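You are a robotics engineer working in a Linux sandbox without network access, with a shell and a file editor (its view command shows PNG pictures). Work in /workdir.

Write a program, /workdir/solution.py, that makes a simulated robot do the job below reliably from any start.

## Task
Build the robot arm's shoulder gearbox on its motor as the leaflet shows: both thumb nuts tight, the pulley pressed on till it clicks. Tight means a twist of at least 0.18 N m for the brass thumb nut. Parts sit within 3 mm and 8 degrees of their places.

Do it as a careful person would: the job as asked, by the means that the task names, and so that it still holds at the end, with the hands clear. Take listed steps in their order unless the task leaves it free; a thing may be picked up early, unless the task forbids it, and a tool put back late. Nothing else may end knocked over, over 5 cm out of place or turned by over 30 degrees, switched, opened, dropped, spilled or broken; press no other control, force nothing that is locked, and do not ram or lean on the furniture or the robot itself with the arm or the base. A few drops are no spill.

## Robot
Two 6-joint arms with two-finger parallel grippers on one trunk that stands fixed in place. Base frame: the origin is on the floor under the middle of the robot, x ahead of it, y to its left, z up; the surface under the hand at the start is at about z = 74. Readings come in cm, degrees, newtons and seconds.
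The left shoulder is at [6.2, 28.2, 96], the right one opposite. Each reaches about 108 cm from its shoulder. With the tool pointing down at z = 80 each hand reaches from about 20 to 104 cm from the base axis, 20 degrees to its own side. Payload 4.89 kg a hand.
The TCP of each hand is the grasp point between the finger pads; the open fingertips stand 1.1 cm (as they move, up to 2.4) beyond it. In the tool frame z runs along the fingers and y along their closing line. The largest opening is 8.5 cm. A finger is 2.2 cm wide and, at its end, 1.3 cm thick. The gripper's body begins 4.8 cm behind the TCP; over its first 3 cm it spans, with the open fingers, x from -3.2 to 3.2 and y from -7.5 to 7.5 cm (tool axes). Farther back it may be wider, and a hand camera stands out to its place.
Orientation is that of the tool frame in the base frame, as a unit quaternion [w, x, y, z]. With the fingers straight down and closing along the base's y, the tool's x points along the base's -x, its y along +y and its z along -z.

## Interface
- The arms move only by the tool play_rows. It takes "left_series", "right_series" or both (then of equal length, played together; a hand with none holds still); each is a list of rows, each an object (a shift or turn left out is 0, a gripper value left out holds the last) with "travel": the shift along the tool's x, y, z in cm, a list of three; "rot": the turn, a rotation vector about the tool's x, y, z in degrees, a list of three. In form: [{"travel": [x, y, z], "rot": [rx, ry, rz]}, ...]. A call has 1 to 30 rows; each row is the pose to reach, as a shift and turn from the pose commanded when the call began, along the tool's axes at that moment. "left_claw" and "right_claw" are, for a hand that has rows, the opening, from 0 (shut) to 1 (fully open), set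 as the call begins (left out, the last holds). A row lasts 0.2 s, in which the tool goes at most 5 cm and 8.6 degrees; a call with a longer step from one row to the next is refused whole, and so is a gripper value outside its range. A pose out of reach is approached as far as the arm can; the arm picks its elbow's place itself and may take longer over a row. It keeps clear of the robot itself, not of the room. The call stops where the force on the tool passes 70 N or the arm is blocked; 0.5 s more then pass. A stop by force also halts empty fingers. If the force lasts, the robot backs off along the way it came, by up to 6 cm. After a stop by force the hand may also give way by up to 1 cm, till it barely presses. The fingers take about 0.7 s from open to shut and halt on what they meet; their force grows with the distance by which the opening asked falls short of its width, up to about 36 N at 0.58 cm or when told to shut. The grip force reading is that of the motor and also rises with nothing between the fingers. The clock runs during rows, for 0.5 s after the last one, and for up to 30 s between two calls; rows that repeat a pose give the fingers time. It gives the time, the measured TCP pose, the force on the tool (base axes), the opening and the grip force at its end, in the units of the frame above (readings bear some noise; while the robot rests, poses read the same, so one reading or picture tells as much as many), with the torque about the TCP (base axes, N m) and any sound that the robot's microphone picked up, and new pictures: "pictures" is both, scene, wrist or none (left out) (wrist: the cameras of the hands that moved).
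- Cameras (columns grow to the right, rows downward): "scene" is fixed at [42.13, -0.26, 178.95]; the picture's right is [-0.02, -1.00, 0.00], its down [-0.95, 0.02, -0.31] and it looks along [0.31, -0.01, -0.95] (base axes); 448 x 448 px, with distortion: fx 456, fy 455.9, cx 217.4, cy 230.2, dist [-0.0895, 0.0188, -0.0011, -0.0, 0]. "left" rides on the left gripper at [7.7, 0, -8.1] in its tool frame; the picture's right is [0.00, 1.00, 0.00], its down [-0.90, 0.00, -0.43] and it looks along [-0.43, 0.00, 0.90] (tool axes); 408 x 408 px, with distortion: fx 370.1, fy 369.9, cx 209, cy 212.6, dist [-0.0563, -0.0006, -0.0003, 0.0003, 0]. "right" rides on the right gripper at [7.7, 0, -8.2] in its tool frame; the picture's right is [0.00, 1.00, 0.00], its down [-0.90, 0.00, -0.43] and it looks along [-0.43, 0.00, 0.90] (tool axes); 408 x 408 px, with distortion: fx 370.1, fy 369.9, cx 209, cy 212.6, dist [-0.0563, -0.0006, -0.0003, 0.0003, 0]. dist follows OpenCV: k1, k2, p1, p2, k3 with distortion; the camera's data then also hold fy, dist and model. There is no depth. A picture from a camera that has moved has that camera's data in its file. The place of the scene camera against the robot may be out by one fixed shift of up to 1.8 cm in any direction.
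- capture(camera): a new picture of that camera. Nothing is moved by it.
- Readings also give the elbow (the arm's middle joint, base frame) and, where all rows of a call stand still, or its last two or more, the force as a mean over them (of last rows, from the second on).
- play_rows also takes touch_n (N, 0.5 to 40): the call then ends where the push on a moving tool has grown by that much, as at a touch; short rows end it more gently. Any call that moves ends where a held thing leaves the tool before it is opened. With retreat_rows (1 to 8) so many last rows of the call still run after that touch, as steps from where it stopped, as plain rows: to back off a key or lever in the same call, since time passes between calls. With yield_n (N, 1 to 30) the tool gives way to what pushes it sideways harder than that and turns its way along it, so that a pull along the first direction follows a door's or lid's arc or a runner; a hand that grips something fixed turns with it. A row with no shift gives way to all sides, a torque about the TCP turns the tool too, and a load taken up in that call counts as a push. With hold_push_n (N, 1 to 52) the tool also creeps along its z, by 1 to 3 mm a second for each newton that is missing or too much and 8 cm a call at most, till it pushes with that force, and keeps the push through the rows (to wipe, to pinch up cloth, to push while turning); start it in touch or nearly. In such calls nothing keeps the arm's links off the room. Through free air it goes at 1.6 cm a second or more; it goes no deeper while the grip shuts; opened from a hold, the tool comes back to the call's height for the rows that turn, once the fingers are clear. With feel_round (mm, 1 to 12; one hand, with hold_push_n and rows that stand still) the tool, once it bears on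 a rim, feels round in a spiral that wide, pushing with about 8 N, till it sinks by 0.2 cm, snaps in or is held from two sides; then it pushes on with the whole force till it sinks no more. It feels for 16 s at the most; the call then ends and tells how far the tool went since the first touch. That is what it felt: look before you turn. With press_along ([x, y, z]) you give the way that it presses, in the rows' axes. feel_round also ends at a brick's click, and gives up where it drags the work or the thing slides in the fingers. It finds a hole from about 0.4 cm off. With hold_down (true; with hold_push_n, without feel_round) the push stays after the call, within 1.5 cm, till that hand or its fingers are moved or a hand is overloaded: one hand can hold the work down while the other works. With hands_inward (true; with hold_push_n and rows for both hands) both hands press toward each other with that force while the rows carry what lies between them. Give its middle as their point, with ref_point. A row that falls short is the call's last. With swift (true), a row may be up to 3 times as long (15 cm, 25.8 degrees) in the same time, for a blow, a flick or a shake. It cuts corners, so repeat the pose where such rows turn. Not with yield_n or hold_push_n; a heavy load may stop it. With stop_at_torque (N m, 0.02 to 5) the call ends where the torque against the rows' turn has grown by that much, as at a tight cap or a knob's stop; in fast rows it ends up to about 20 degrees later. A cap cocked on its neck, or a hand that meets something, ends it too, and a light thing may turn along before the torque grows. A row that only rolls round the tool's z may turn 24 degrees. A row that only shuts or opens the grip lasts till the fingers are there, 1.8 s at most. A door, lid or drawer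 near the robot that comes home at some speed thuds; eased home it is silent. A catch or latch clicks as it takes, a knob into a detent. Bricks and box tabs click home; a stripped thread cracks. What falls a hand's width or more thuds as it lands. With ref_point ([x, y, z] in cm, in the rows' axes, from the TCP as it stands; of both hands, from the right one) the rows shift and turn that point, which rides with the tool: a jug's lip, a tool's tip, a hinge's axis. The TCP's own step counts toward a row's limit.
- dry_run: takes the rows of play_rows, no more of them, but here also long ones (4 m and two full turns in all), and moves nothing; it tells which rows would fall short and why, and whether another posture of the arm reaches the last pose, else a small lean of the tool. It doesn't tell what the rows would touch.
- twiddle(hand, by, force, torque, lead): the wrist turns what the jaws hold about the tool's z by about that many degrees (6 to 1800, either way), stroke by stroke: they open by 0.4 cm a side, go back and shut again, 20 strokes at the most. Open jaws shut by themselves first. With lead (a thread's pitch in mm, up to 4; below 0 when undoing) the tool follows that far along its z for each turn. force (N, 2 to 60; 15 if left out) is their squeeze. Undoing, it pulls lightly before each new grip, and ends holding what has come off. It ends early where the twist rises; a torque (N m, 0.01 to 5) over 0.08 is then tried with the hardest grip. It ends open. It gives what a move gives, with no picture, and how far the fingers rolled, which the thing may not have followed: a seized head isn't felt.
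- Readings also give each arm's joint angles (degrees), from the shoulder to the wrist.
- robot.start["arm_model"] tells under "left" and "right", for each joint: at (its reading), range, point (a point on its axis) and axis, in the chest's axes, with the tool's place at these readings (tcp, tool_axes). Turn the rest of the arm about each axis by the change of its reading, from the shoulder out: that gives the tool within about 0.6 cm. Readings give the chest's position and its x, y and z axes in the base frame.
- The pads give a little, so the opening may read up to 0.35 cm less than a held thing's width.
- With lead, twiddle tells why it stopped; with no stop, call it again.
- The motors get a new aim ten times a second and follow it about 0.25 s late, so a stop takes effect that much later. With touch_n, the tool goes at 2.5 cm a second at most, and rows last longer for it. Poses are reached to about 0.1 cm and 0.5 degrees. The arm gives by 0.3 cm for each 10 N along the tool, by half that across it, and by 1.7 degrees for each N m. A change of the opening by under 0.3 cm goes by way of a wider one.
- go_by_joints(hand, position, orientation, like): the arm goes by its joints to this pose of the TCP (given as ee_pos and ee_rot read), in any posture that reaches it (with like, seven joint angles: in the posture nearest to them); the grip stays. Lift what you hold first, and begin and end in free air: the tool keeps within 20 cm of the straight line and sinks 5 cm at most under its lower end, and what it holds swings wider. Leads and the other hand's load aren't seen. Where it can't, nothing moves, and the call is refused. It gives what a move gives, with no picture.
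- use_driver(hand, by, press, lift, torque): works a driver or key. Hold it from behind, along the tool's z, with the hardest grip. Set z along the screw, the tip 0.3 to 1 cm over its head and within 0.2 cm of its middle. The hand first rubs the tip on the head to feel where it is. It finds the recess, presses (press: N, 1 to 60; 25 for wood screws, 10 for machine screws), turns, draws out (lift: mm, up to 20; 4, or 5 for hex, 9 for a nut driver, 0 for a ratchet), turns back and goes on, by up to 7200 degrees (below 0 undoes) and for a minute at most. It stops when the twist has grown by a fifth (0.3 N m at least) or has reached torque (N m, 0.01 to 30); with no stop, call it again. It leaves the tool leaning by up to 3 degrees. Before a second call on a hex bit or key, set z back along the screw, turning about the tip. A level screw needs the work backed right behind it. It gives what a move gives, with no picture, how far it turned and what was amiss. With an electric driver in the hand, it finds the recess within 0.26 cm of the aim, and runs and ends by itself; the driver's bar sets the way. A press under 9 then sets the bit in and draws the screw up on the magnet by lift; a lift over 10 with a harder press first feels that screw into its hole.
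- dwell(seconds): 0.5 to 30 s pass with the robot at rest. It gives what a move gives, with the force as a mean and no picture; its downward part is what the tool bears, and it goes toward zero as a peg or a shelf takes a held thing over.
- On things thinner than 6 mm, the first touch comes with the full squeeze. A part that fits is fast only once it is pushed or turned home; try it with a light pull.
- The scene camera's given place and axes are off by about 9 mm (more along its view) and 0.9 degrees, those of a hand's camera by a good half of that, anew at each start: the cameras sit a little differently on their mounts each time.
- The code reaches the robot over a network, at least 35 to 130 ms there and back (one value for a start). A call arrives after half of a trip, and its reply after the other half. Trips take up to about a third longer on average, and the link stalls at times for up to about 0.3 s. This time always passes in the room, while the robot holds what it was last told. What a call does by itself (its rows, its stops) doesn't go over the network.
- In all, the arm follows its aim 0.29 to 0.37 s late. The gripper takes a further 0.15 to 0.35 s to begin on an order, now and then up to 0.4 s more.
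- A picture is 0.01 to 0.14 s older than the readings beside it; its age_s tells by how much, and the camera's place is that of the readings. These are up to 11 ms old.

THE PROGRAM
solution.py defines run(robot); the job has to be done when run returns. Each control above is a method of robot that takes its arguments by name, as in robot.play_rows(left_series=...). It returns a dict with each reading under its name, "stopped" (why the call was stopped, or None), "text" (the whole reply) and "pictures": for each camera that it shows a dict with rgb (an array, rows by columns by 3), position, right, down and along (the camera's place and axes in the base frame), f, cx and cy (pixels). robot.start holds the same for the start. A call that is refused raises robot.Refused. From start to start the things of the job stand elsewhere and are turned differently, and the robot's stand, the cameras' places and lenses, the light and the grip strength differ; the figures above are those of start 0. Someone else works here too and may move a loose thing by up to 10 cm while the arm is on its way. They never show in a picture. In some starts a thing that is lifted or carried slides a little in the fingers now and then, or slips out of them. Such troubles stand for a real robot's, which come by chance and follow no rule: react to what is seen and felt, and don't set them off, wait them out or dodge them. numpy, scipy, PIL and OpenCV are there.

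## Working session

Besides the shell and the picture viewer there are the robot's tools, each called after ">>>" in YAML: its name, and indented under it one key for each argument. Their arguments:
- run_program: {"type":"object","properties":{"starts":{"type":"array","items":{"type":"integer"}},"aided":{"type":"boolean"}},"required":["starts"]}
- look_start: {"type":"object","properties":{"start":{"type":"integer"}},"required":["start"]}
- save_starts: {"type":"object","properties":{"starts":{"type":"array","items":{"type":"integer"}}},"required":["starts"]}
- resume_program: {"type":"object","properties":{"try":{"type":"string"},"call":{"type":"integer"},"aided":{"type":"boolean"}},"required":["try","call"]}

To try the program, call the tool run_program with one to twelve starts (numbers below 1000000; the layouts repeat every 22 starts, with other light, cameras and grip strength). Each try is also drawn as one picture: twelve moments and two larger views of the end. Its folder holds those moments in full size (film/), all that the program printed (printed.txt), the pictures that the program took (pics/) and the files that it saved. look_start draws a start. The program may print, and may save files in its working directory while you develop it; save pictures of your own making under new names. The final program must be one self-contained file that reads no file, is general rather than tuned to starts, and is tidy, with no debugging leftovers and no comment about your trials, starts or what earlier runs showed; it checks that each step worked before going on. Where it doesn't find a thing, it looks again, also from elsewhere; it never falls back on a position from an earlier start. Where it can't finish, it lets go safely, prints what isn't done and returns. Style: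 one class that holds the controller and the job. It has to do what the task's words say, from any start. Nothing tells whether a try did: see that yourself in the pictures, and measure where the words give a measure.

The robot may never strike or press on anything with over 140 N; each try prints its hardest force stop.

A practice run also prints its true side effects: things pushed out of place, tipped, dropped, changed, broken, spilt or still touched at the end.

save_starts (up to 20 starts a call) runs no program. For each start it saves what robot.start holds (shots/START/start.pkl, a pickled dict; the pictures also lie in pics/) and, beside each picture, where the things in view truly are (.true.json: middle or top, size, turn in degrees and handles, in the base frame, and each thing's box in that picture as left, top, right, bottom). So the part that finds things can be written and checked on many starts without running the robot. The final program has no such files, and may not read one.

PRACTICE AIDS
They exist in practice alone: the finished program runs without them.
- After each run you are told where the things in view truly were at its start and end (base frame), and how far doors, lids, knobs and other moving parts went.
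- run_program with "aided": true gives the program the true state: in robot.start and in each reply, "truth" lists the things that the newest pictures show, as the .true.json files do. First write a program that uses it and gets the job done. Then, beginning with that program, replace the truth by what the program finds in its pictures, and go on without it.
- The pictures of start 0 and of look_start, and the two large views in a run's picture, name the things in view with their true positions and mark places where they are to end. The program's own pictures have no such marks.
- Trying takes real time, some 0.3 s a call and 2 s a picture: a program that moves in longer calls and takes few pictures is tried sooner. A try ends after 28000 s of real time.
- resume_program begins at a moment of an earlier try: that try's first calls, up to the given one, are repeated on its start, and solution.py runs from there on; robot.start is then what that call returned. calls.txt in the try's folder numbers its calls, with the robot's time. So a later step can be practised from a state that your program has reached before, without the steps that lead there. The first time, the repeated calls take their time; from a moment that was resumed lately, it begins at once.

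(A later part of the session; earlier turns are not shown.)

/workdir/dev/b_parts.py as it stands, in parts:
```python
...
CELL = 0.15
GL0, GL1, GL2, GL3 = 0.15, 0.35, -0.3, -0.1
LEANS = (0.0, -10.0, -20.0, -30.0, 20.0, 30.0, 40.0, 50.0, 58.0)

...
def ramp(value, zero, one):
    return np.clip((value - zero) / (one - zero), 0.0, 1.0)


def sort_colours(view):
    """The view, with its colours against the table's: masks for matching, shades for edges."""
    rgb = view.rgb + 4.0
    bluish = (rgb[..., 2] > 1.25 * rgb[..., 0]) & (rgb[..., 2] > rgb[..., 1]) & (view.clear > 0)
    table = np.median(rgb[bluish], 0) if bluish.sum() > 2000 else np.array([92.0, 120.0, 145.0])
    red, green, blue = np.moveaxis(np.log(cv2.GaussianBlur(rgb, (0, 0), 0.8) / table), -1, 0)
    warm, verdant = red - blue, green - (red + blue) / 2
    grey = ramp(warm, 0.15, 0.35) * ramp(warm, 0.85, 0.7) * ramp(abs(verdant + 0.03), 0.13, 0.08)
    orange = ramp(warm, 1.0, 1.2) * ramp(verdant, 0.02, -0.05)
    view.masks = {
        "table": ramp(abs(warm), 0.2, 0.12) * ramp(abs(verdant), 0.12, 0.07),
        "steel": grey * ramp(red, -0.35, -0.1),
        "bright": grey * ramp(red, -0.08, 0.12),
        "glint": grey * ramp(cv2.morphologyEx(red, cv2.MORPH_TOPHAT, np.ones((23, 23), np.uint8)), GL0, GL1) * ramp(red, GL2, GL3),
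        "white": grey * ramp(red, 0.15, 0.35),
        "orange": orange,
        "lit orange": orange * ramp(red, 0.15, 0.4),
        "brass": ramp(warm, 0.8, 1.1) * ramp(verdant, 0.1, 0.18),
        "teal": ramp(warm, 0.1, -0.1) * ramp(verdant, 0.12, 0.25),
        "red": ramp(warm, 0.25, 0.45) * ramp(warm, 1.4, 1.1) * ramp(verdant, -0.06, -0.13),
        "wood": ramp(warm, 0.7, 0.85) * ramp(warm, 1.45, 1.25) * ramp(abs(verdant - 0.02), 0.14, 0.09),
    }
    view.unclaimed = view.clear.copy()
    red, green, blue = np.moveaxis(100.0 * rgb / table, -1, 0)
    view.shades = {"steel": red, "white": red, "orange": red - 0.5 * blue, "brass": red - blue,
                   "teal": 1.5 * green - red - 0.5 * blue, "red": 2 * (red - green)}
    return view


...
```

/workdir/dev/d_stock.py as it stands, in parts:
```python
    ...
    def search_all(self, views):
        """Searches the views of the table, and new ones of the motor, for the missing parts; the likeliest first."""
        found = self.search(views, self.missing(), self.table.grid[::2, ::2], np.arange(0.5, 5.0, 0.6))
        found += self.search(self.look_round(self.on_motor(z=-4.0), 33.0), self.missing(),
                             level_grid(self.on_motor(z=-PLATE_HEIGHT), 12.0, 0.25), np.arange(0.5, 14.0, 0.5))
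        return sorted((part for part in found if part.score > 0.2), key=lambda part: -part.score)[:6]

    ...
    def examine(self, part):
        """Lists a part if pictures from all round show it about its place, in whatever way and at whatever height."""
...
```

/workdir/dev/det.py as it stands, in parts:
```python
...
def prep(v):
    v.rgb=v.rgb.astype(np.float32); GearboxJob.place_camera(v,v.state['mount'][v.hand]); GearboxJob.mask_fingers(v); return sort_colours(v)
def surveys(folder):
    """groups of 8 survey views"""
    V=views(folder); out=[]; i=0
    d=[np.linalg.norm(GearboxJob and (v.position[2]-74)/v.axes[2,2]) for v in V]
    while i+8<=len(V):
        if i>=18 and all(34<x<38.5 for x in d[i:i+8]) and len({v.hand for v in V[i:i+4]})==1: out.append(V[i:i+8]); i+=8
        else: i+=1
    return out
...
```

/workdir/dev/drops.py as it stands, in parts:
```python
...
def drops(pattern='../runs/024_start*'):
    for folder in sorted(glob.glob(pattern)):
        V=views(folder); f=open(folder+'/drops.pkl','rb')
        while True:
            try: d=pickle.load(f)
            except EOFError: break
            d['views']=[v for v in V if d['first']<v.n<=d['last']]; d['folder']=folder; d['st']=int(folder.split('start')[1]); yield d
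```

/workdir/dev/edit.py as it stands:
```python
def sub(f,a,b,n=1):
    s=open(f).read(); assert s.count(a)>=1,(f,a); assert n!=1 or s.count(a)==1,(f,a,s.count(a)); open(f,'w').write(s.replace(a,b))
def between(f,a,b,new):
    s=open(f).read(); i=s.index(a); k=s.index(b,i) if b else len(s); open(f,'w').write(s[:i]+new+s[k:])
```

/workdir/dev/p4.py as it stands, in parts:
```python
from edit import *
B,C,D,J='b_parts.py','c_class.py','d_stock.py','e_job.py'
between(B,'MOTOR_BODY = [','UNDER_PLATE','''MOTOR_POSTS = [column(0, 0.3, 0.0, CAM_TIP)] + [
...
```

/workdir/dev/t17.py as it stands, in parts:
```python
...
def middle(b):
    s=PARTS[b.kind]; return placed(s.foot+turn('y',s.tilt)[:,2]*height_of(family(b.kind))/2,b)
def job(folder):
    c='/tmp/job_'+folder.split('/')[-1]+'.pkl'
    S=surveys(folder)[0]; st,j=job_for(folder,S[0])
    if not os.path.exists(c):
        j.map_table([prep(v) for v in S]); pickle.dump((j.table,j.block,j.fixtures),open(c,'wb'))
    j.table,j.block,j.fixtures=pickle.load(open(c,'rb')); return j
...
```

```bash
cd /workdir/dev; python - <<'E'
from edit import *
sub('b_parts.py','GL0, GL1) * ramp(red, GL2, GL3),','0.18, 0.38) * ramp(red, -0.25, -0.05),')
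sub('b_parts.py','GL0, GL1, GL2, GL3 = 0.15, 0.35, -0.3, -0.1\n','')
sub('b_parts.py','''        "glint": grey * ramp(cv2.morphologyEx(red, cv2.MORPH_TOPHAT, np.ones((23, 23), np.uint8)), 0.18, 0.38) * ramp(red, -0.25, -0.05),''','''        "glint": grey * ramp(red, -0.25, -0.05) * ramp(red - ndimage.grey_opening(red, 23), 0.18, 0.38),''')
E
cat > t25.py <<'E'
exec(open('t17.py').read().split('def one')[0])
def one(folder):
    j=job(folder); L=[]; D=list(drops(folder)); e=D[-1]
    if e['kind']!='end': return L
    M=[prep(v) for v in e['views']]; S=[prep(v) for v in surveys(folder)[-1]]
    j.look_round=lambda *a: M
    allp=[p for p in map(true_part,e['T']) if p]
    # poses of tipped parts as found by examine
    for d in D[:-1]:
        if d['new'] and d['new'][0]['centre'][2]>70 and 45<(d['new'][0].get('tilt') or 0)<135:
            c=np.array(d['new'][0]['centre']); p=min(allp,key=lambda p:np.linalg.norm(p.true-c))
            j.parts=[q for q in allp if q is not p]; j.look_round=lambda *a: [prep(v) for v in d['views']]; b=j.examine(p)
            if b: p.kind,p.place,p.yaw=b.kind,b.place,b.yaw
    j.look_round=lambda *a: M
    for d in D[:-1]:
        if not d['new'] or d['new'][0]['centre'][2]<70: continue
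        t=d['new'][0]; c=np.array(t['centre']); t0=time.time()
        p=min(allp,key=lambda p:np.linalg.norm(p.true-c)); c=p.true
        j.parts=[q for q in allp if q is not p]; j.missing=lambda: {d['kind']}
        F=j.search_all(S)
        L.append(' '.join(map(str,(d['kind'],d['st'],'tilt',t['tilt'],'z',round(c[2]-74,1),'|',[(f.kind.split()[0],round(float(f.score),2),round(float(np.linalg.norm(middle(f)-c)),1)) for f in F],round(time.time()-t0,1)))))
    return L
if __name__=='__main__':
    print('\n'.join(sorted(sum(Pool(2).map(one,sorted(glob.glob('../runs/024_start*'))),[]))))
E
export OMP_NUM_THREADS=1; time python t25.py | cut -c1-200
```

```text
bearing 11 tilt 0 z 0.6 | [('bearing', 0.84, 0.1), ('bearing', 0.32, 24.3), ('lying', 0.31, 34.0), ('lying', 0.23, 0.8), ('bearing', 0.22, 26.2)] 5.2
bearing 13 tilt 90 z 1.0 | [('lying', 0.75, 0.2), ('lying', 0.69, 0.1)] 6.4
bearing 18 tilt 180 z 0.6 | [('bearing', 0.71, 0.1), ('bearing', 0.64, 0.1), ('lying', 0.53, 4.1), ('bearing', 0.41, 5.4), ('lying', 0.32, 0.5), ('bearing', 0.26, 5.5)] 5.2
bearing 19 tilt 180 z 0.6 | [('lying', 0.39, 45.7), ('bearing', 0.3, 17.8), ('lying', 0.28, 40.6), ('bearing', 0.28, 19.3), ('bearing', 0.26, 19.1), ('lying', 0.26, 46.2)] 7.4
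bearing 20 tilt 0 z 0.6 | [('bearing', 0.88, 0.1), ('lying', 0.35, 5.5), ('lying', 0.26, 7.3), ('lying', 0.24, 0.9), ('lying', 0.2, 12.4)] 4.5
bearing 4 tilt 0 z 2.2 | [('bearing', 0.73, 0.1), ('bearing', 0.72, 0.1), ('lying', 0.27, 13.1), ('lying', 0.26, 12.9), ('bearing', 0.2, 12.6)] 6.7
cover 18 tilt 14 z 1.7 | [('cover', 0.9, 0.4), ('cover', 0.9, 0.5), ('cover', 0.88, 0.4), ('cover', 0.25, 16.4), ('cover', 0.24, 31.2)] 4.6
cover 20 tilt 176 z 0.9 | [('cover', 0.96, 1.3), ('cover', 0.94, 1.3), ('cover', 0.25, 17.8)] 2.9
cover 6 tilt 0 z 1.8 | [('cover', 0.94, 0.1), ('cover', 0.86, 0.1), ('cover', 0.28, 28.1), ('cover', 0.21, 14.7)] 7.4
disc 19 tilt 180 z 0.6 | [('disc', 0.83, 0.2), ('disc', 0.82, 0.4), ('disc', 0.37, 2.8)] 2.5
disc 4 tilt 180 z 0.6 | [('disc', 0.86, 0.3), ('disc', 0.85, 0.4)] 3.2
disc 8 tilt 0 z 7.0 | [('disc', 0.93, 0.1), ('disc', 0.87, 0.4)] 3.6
nut 0 tilt 180 z 0.7 | [('nut', 0.89, 0.7), ('nut', 0.89, 0.7), ('lying', 0.7, 0.4), ('lying', 0.69, 0.2)] 6.4
nut 11 tilt 0 z 0.7 | [('nut', 0.88, 0.2), ('nut', 0.88, 0.3), ('lying', 0.72, 0.4), ('lying', 0.71, 0.2)] 4.9
nut 13 tilt 0 z 1.7 | [('nut', 0.93, 0.2), ('nut', 0.8, 0.2), ('lying', 0.7, 0.3), ('lying', 0.62, 0.5)] 7.2
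nut 13 tilt 180 z 0.7 | [('nut', 0.85, 0.6), ('nut', 0.85, 0.6), ('lying', 0.7, 0.2), ('lying', 0.7, 0.4)] 7.0
nut 17 tilt 0 z 7.1 | [('nut', 0.89, 0.2), ('lying', 0.71, 0.4)] 5.3
nut 18 tilt 180 z 0.7 | [('nut', 0.87, 0.7), ('nut', 0.86, 0.6), ('lying', 0.7, 0.2), ('lying', 0.69, 0.4)] 5.1
nut 19 tilt 180 z 0.7 | [('nut', 0.9, 0.8), ('lying', 0.82, 0.5)] 6.5
nut 20 tilt 130 z 1.4 | [('nut', 0.79, 0.7), ('nut', 0.78, 1.0), ('lying', 0.73, 0.3), ('lying', 0.73, 0.2)] 4.8
nut 4 tilt 180 z 0.7 | [('lying', 0.61, 0.4), ('lying', 0.24, 30.5)] 5.9
nut 6 tilt 180 z 7.1 | [('nut', 0.94, 0.8), ('nut', 0.91, 0.6), ('lying', 0.76, 0.4), ('lying', 0.72, 0.2)] 7.3
nut 8 tilt 90 z 1.4 | [('lying', 0.24, 37.7)] 8.4
pin 0 tilt 0 z 8.1 | [('pin', 0.83, 0.1), ('lying', 0.48, 1.8), ('lying', 0.47, 26.9), ('lying', 0.33, 32.4), ('pin', 0.23, 26.5), ('pin', 0.21, 32.4)] 6.1
pin 0 tilt 0 z 8.1 | [('pin', 0.85, 0.1), ('lying', 0.49, 1.7), ('lying', 0.47, 25.7), ('lying', 0.33, 33.8), ('pin', 0.23, 25.4), ('pin', 0.21, 33.8)] 6.4
pin 11 tilt 90 z 0.6 | [('lying', 0.84, 0.1), ('lying', 0.77, 0.3), ('pin', 0.36, 1.5), ('pin', 0.35, 1.5), ('pin', 0.3, 18.9), ('lying', 0.21, 11.2)] 8.3
pin 11 tilt 90 z 1.6 | [('lying', 0.67, 0.2), ('lying', 0.57, 0.4), ('pin', 0.44, 1.5), ('pin', 0.43, 1.6), ('pin', 0.3, 11.1)] 5.6
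pin 18 tilt 0 z 2.7 | [('pin', 0.75, 0.1), ('pin', 0.74, 0.1), ('lying', 0.7, 21.8), ('lying', 0.3, 1.3), ('lying', 0.3, 1.2)] 5.2
pin 19 tilt 90 z 0.6 | [('lying', 0.81, 0.1), ('lying', 0.8, 0.1), ('lying', 0.47, 29.7), ('lying', 0.33, 27.7), ('pin', 0.33, 1.3), ('pin', 0.32, 1.3)] 5.2
pin 20 tilt 0 z 8.1 | [('pin', 0.85, 0.0), ('lying', 0.54, 19.2), ('lying', 0.47, 1.4), ('lying', 0.37, 21.6), ('lying', 0.36, 16.7), ('lying', 0.32, 22.9)] 5.1
pin 20 tilt 90 z 0.6 | [('lying', 0.81, 0.1), ('lying', 0.75, 0.2), ('lying', 0.54, 17.8), ('pin', 0.33, 1.3), ('lying', 0.32, 33.4), ('pin', 0.32, 17.2)] 4.9
pin 4 tilt 90 z 0.6 | [('lying', 0.83, 0.2), ('pin', 0.4, 1.8), ('lying', 0.34, 33.4), ('pin', 0.28, 31.9)] 8.3
pin 4 tilt 90 z 0.6 | [('lying', 0.85, 0.2), ('lying', 0.77, 0.3), ('pin', 0.36, 1.4), ('pin', 0.34, 1.4), ('lying', 0.34, 27.5), ('pin', 0.2, 15.2)] 6.1
pin 6 tilt 0 z 1.7 | [('lying', 0.86, 13.8), ('pin', 0.71, 0.1), ('pin', 0.65, 0.1), ('pin', 0.4, 13.6), ('lying', 0.28, 1.1), ('lying', 0.26, 1.4)] 7.8
pin 6 tilt 90 z 7.0 | [('lying', 0.83, 0.1), ('pin', 0.36, 1.5)] 7.0
pin 8 tilt 90 z 0.6 | [('lying', 0.8, 0.1), ('lying', 0.79, 0.1), ('pin', 0.34, 17.1), ('pin', 0.32, 1.3), ('pin', 0.32, 1.2), ('lying', 0.25, 11.1)] 8.7
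pin 8 tilt 90 z 1.6 | [('lying', 0.82, 0.0), ('lying', 0.81, 0.1), ('pin', 0.4, 1.6), ('pin', 0.38, 1.5), ('pin', 0.34, 7.9), ('lying', 0.26, 12.7)] 8.5
pulley 0 tilt 0 z 1.9 | [('pulley', 0.94, 0.2), ('pulley', 0.94, 0.1), ('lying', 0.75, 0.1), ('lying', 0.69, 0.4), ('lying', 0.52, 25.5), ('lying', 0.46, 14.1)] 10.5
pulley 11 tilt 180 z 0.9 | [('lying', 0.66, 1.2), ('lying', 0.37, 30.3), ('lying', 0.34, 37.8), ('pulley', 0.33, 39.7), ('lying', 0.31, 34.6), ('pulley', 0.26, 30.8)] 8.9
pulley 13 tilt 0 z 0.9 | [('lying', 0.3, 33.6), ('lying', 0.26, 31.2), ('pulley', 0.21, 33.8)] 8.0
pulley 18 tilt 180 z 0.9 | [('pulley', 0.95, 0.1), ('pulley', 0.91, 0.1), ('lying', 0.72, 0.6), ('lying', 0.71, 0.8), ('lying', 0.71, 0.6), ('lying', 0.34, 18.3)] 7.7
pulley 19 tilt 0 z 0.9 | [('pulley', 0.94, 0.2), ('lying', 0.78, 0.4), ('lying', 0.54, 11.5), ('lying', 0.36, 23.2), ('lying', 0.32, 14.5), ('lying', 0.31, 22.8)] 9.6
pulley 6 tilt 90 z 2.1 | [('lying', 0.75, 0.2), ('lying', 0.71, 0.2), ('lying', 0.7, 0.2), ('pulley', 0.42, 0.7), ('lying', 0.32, 19.7), ('pulley', 0.21, 18.8)] 11.8
pulley 8 tilt 180 z 0.9 | [('pulley', 0.93, 0.2), ('lying', 0.71, 0.3), ('lying', 0.36, 26.5), ('lying', 0.26, 30.4), ('pulley', 0.23, 26.4)] 11.3
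rotor 11 tilt 57 z 2.9 | [('leaning', 0.89, 0.3), ('lying', 0.87, 3.2), ('rotor', 0.79, 1.6)] 9.7
rotor 13 tilt 113 z 1.6 | [('lying', 0.83, 0.3), ('leaning', 0.79, 3.1), ('lying', 0.76, 0.1), ('leaning', 0.75, 2.8), ('rotor', 0.7, 2.5), ('rotor', 0.57, 2.0)] 10.7
rotor 18 tilt 96 z 2.0 | [('lying', 0.58, 0.5), ('lying', 0.58, 0.5), ('leaning', 0.52, 3.2), ('leaning', 0.52, 3.3), ('rotor', 0.44, 2.2), ('rotor', 0.44, 2.6)] 8.9
rotor 19 tilt 0 z 2.8 | [('rotor', 0.94, 0.1), ('leaning', 0.74, 1.4), ('lying', 0.7, 2.4)] 6.2
rotor 20 tilt 0 z 9.2 | [('rotor', 0.93, 0.1), ('leaning', 0.69, 1.7), ('leaning', 0.68, 1.3), ('lying', 0.62, 3.0), ('lying', 0.59, 2.7)] 6.4
rotor 4 tilt 113 z 1.6 | [('lying', 0.77, 0.2), ('lying', 0.76, 0.4), ('leaning', 0.67, 3.2), ('leaning', 0.66, 3.3), ('rotor', 0.36, 2.6), ('rotor', 0.36, 2.8)] 10.5
rotor 6 tilt 113 z 1.6 | [('lying', 0.92, 0.3), ('lying', 0.89, 0.4), ('leaning', 0.85, 3.0), ('leaning', 0.84, 3.0), ('rotor', 0.74, 2.9), ('rotor', 0.66, 2.3)] 11.3
rotor 8 tilt 111 z 7.9 | [('lying', 0.91, 0.1), ('lying', 0.81, 0.1), ('leaning', 0.8, 3.2), ('leaning', 0.69, 3.1), ('rotor', 0.5, 2.6), ('rotor', 0.41, 1.2)] 14.2
real	4m4.084s
user	6m16.886s
sys	0m7.958s
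```

```bash
cd /workdir/dev; ls -la; wc -l a_head.py b_parts.py c_class.py d_stock.py e_job.py harness.py x9.py x11.py; cat a_head.py
```

```text
total 31176
drwxr-xr-x 6 agent agent     4096 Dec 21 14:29 .
drwxr-xr-x 8 agent agent     4096 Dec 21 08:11 ..
-rw-r--r-- 1 agent agent 31513358 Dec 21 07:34 W0.pkl
-rw-r--r-- 1 agent agent     6086 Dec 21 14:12 a_head.py
-rw-r--r-- 1 agent agent    19258 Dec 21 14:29 b_parts.py
-rw-r--r-- 1 agent agent     1980 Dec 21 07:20 base.py
-rwxr-xr-x 1 agent agent      167 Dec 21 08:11 build.sh
-rw-r--r-- 1 agent agent    17411 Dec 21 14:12 c_class.py
-rw-r--r-- 1 agent agent     2317 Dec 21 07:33 cal1.py
-rw-r--r-- 1 agent agent     1784 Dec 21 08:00 col.py
-rw-r--r-- 1 agent agent     1311 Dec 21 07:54 collect.py
-rw-r--r-- 1 agent agent    20326 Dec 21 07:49 core.py
-rw-r--r-- 1 agent agent    13021 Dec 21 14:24 d_stock.py
-rw-r--r-- 1 agent agent     1247 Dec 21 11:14 det.py
-rw-r--r-- 1 agent agent      683 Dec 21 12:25 digest.py
-rw-r--r-- 1 agent agent      397 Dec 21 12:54 drops.py
-rw-r--r-- 1 agent agent    25835 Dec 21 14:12 e_job.py
-rw-r--r-- 1 agent agent      279 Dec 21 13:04 edit.py
-rw-r--r-- 1 agent agent      498 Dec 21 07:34 geo.py
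-rw-r--r-- 1 agent agent     1671 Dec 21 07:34 geo2.py
-rw-r--r-- 1 agent agent      863 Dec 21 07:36 geo3.py
-rw-r--r-- 1 agent agent     3676 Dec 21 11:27 harness.py
-rw-r--r-- 1 agent agent     2709 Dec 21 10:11 mock.py
-rw-r--r-- 1 agent agent      580 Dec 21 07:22 mont.py
drwxr-xr-x 2 agent agent     4096 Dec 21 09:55 old
drwxr-xr-x 2 agent agent     4096 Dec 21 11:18 old2
drwxr-xr-x 2 agent agent     4096 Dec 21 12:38 old3
drwxr-xr-x 2 agent agent     4096 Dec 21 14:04 old4
-rw-r--r-- 1 agent agent     6656 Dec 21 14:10 p1.py
-rw-r--r-- 1 agent agent    22349 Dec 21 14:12 p2.py
-rw-r--r-- 1 agent agent      308 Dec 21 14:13 p3.py
-rw-r--r-- 1 agent agent     2482 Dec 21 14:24 p4.py
-rw-r--r-- 1 agent agent     1580 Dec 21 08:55 rot.py
-rw-r--r-- 1 agent agent      675 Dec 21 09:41 t1.py
-rw-r--r-- 1 agent agent     2157 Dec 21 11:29 t10.py
-rw-r--r-- 1 agent agent      309 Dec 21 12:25 t11.py
-rw-r--r-- 1 agent agent     1216 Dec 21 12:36 t12.py
-rw-r--r-- 1 agent agent      690 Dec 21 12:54 t13.py
-rw-r--r-- 1 agent agent      213 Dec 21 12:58 t14.py
-rw-r--r-- 1 agent agent     2672 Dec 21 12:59 t15.py
-rw-r--r-- 1 agent agent      976 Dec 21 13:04 t16.py
-rw-r--r-- 1 agent agent     2001 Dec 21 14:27 t17.py
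-rw-r--r-- 1 agent agent     1187 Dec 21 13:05 t18.py
-rw-r--r-- 1 agent agent      729 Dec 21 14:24 t19.py
-rw-r--r-- 1 agent agent      975 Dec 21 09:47 t2.py
-rw-r--r-- 1 agent agent      535 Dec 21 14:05 t20.py
-rw-r--r-- 1 agent agent      528 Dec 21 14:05 t21.py
-rw-r--r-- 1 agent agent      629 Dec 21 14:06 t22.py
-rw-r--r-- 1 agent agent      761 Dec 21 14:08 t23.py
-rw-r--r-- 1 agent agent      436 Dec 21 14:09 t24.py
-rw-r--r-- 1 agent agent     1465 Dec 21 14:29 t25.py
-rw-r--r-- 1 agent agent      450 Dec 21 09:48 t3.py
-rw-r--r-- 1 agent agent      778 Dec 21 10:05 t4.py
-rw-r--r-- 1 agent agent      850 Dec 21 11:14 t5.py
-rw-r--r-- 1 agent agent      435 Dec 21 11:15 t6.py
-rw-r--r-- 1 agent agent      736 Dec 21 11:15 t7.py
-rw-r--r-- 1 agent agent     1081 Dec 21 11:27 t8.py
-rw-r--r-- 1 agent agent      704 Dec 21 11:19 t9.py
-rw-r--r-- 1 agent agent      622 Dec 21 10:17 truth.py
-rw-r--r-- 1 agent agent     2419 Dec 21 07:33 vis.py
-rw-r--r-- 1 agent agent      477 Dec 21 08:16 x1.py
-rw-r--r-- 1 agent agent      152 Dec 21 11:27 x10.py
-rw-r--r-- 1 agent agent     4139 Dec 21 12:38 x11.py
-rw-r--r-- 1 agent agent      168 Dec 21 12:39 x12.py
-rw-r--r-- 1 agent agent      677 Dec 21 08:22 x2.py
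-rw-r--r-- 1 agent agent     1048 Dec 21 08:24 x3.py
-rw-r--r-- 1 agent agent     1033 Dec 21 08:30 x4.py
-rw-r--r-- 1 agent agent      492 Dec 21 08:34 x5.py
-rw-r--r-- 1 agent agent      497 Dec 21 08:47 x6.py
-rw-r--r-- 1 agent agent     2385 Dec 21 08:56 x7.py
-rw-r--r-- 1 agent agent     1474 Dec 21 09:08 x8.py
-rw-r--r-- 1 agent agent       73 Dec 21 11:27 x9.py
  147 a_head.py
  355 b_parts.py
  323 c_class.py
  224 d_stock.py
  470 e_job.py
   57 harness.py
    3 x9.py
   64 x11.py
 1643 total
"""Builds the shoulder gearbox on its motor, following the leaflet. Units: cm, degrees, N."""
from itertools import product
from types import SimpleNamespace as Record

import cv2
import numpy as np
from scipy import ndimage
from scipy.optimize import least_squares
from scipy.spatial import cKDTree
from scipy.spatial.distance import cdist
from scipy.spatial.transform import Rotation

HANDS = ("left", "right")
UP = np.array([0.0, 0.0, 1.0])
TABLE_Z = 74.0

# The arm: shoulder-to-wrist length in use, the wrist's offsets, and the last joint's range in use.
ARM_LENGTH, WRIST_SIDE, WRIST_STEP, TOOL_LENGTH, ROLL_RANGE = 81.0, 13.4, 10.0, 24.2, 166.0
WRIST_RADIUS, CARRY_STEP = 6.5, 2.0
FULL_OPENING, JITTER, COMPLIANCE = 8.5, 0.055, np.array([0.015, 0.015, 0.03])
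TOOL_DOWN = np.diag([-1.0, 1.0, -1.0])
CAMERA_PLACE = np.array([7.7, 0.0, -8.1])
CAMERA_AXES = Rotation.from_euler("zy", [90.0, -25.52], degrees=True).as_matrix()

# The motor. Heights count from the top of its plate, angles from the direction of its cam.
PLATE_HEIGHT, CAM_OFFSET, RING_RADIUS, HOLE_RADIUS, STUD_RADIUS = 6.4, 0.3, 3.2, 0.63, 5.8
CAM_TIP, STANDOFF_TOP, COVER_TOP, BOSS_TOP, STUD_TOP, SHAFT_TOP = 1.9, 2.4, 3.0, 4.0, 4.3, 6.0
PIN_FOOT, ROTOR_FOOT, BEARING_FOOT, PULLEY_FOOT = -1.0, 0.45, 3.35, 4.78
THREAD_LENGTH, THREAD_PITCH, NUT_TORQUE = 0.75, 0.125, 0.3
BASE_HEIGHT, BLOCK_HEIGHT = 1.0, 1.5
SIXTHS = np.arange(6) * 60.0


def turn(axis, degrees):
    return Rotation.from_euler(axis, degrees, degrees=True).as_matrix()


def spin(vector):
    """The rotation matrix of a rotation vector in degrees."""
    return Rotation.from_rotvec(vector, degrees=True).as_matrix()


def spin_of(matrix):
    return Rotation.from_matrix(matrix).as_rotvec(degrees=True)


def attitude(yaw, lean=0.0):
    """The tool's axes. A negative lean points the fingers away from the camera's side."""
    return turn("z", yaw) @ turn("y", lean) @ TOOL_DOWN


def wrap(angle, period=360.0):
    return (angle + period / 2) % period - period / 2


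def polar(radius, angle, z=0.0):
    radius, angle, z = np.broadcast_arrays(radius, np.radians(angle), z)
    return np.stack([radius * np.cos(angle), radius * np.sin(angle), z], -1)


def unit(vector):
    return vector / np.linalg.norm(vector, axis=-1, keepdims=True)


def fingertip(opening):
    """How far the fingertips stand beyond the TCP."""
    return float(np.interp(opening, [0.0, 1.7, 3.46, 5.13, 6.82, 8.5], [2.39, 2.42, 2.33, 2.08, 1.68, 1.1]))


def hand_boxes(opening, inner=None):
    """The hand as boxes (low corner, high corner) in the tool frame; y stands for both sides."""
    half, tip = opening / 2, fingertip(opening)
    gap = half if inner is None else inner / 2
    return np.array([
        [[-1.1, gap, tip - 4.0], [1.1, half + 1.35, fingertip(2 * gap)]],
        [[-1.5, gap, tip - 6.5], [1.5, half + 3.1, tip - 4.0]],
        [[-1.7, 5.3, -9.5], [1.7, 7.5, -3.2]],
        [[-2.2, 0.0, -10.0], [2.2, 7.5, -4.8]],
        [[-5.7, 0.0, -13.0], [9.8, 2.0, -8.1]],
        [[-5.0, 0.0, -32.0], [5.0, 5.0, -10.0]],
    ])


def circles(centres, radius, count, outward=True):
    """Points on level circles, and their normals."""
    normals = polar(1.0, np.arange(count) * 360.0 / count)
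    centres = np.reshape(centres, (-1, 1, 3)).astype(float)
    points = (centres + radius * normals).reshape(-1, 3)
    return points, np.tile(normals if outward else -normals, (len(centres), 1))


def project(view, points):
    """Pixels of points of the base frame."""
    local = (np.asarray(points) - view.position) @ view.axes
    depth = np.maximum(local[..., 2], 0.1)
    x, y = np.clip(local[..., 0] / depth, -1.5, 1.5), np.clip(local[..., 1] / depth, -1.5, 1.5)
    k1, k2, p1, p2, k3 = view.dist
    r = x * x + y * y
    gain = 1 + r * (k1 + r * (k2 + r * k3))
    u = x * gain + 2 * p1 * x * y + p2 * (r + 2 * x * x)
    v = y * gain + p1 * (r + 2 * y * y) + 2 * p2 * x * y
    return np.stack([u, v], -1) * view.focal + view.centre


def sample(image, pixels):
    return ndimage.map_coordinates(image, [pixels[..., 1], pixels[..., 0]], order=1, mode="nearest")


def find_edges(view, image, points, normals, reach, ridge=False):
    """Near each model point, the pixel where the image falls most steeply along the normal
    (or peaks, for a ridge). Gives the pixels, the normals in the picture and the contrasts."""
    pixels = project(view, points)
    tangent = unit(project(view, points + 0.01 * np.cross(UP, normals)) - pixels)
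    across = np.stack([tangent[:, 1], -tangent[:, 0]], -1)
    across *= np.sign(((project(view, points + 0.01 * normals) - pixels) * across).sum(1))[:, None]
    steps = np.arange(-reach - 3, reach + 3.01, 0.25)
    profile = sample(image, pixels[:, None] + steps[None, :, None] * across[:, None])
    if ridge:
        response = -64 * ndimage.gaussian_filter1d(profile, 6, axis=1, order=2, mode="nearest")
    else:
        response = -4 * ndimage.gaussian_filter1d(profile, 3, axis=1, order=1, mode="nearest")
    best, each = response[:, 12:-12].argmax(1) + 12, np.arange(len(points))
    before, peak, after = (response[each, best + k] for k in (-1, 0, 1))
    good = (peak >= before) & (peak >= after) & (peak > 0) & (sample(view.clear, pixels) > 0.99)
    shift = steps[best] + good * 0.125 * (before - after) / np.minimum(before - 2 * peak + after, -1e-9)
    return pixels + shift[:, None] * across, across, peak * good


def level_grid(centre, half, cell):
    """A square of points on a level plane, indexed by x and y."""
    ticks = np.arange(-round(half / cell), round(half / cell) + 1) * cell
    x, y = np.meshgrid(ticks, ticks, indexing="ij")
    return np.asarray(centre) + np.stack([x, y, 0 * x], -1)


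def largest(mask):
    """The largest connected piece of a mask."""
    labels, count = ndimage.label(mask)
    return labels == 1 + np.argmax(np.bincount(labels.ravel(), minlength=2)[1:])


def convex(mask):
    """The convex hull of a mask."""
    hull = cv2.convexHull(cv2.findNonZero(mask.astype(np.uint8)))
    return cv2.fillConvexPoly(np.zeros(mask.shape, np.uint8), hull, 1) > 0
```

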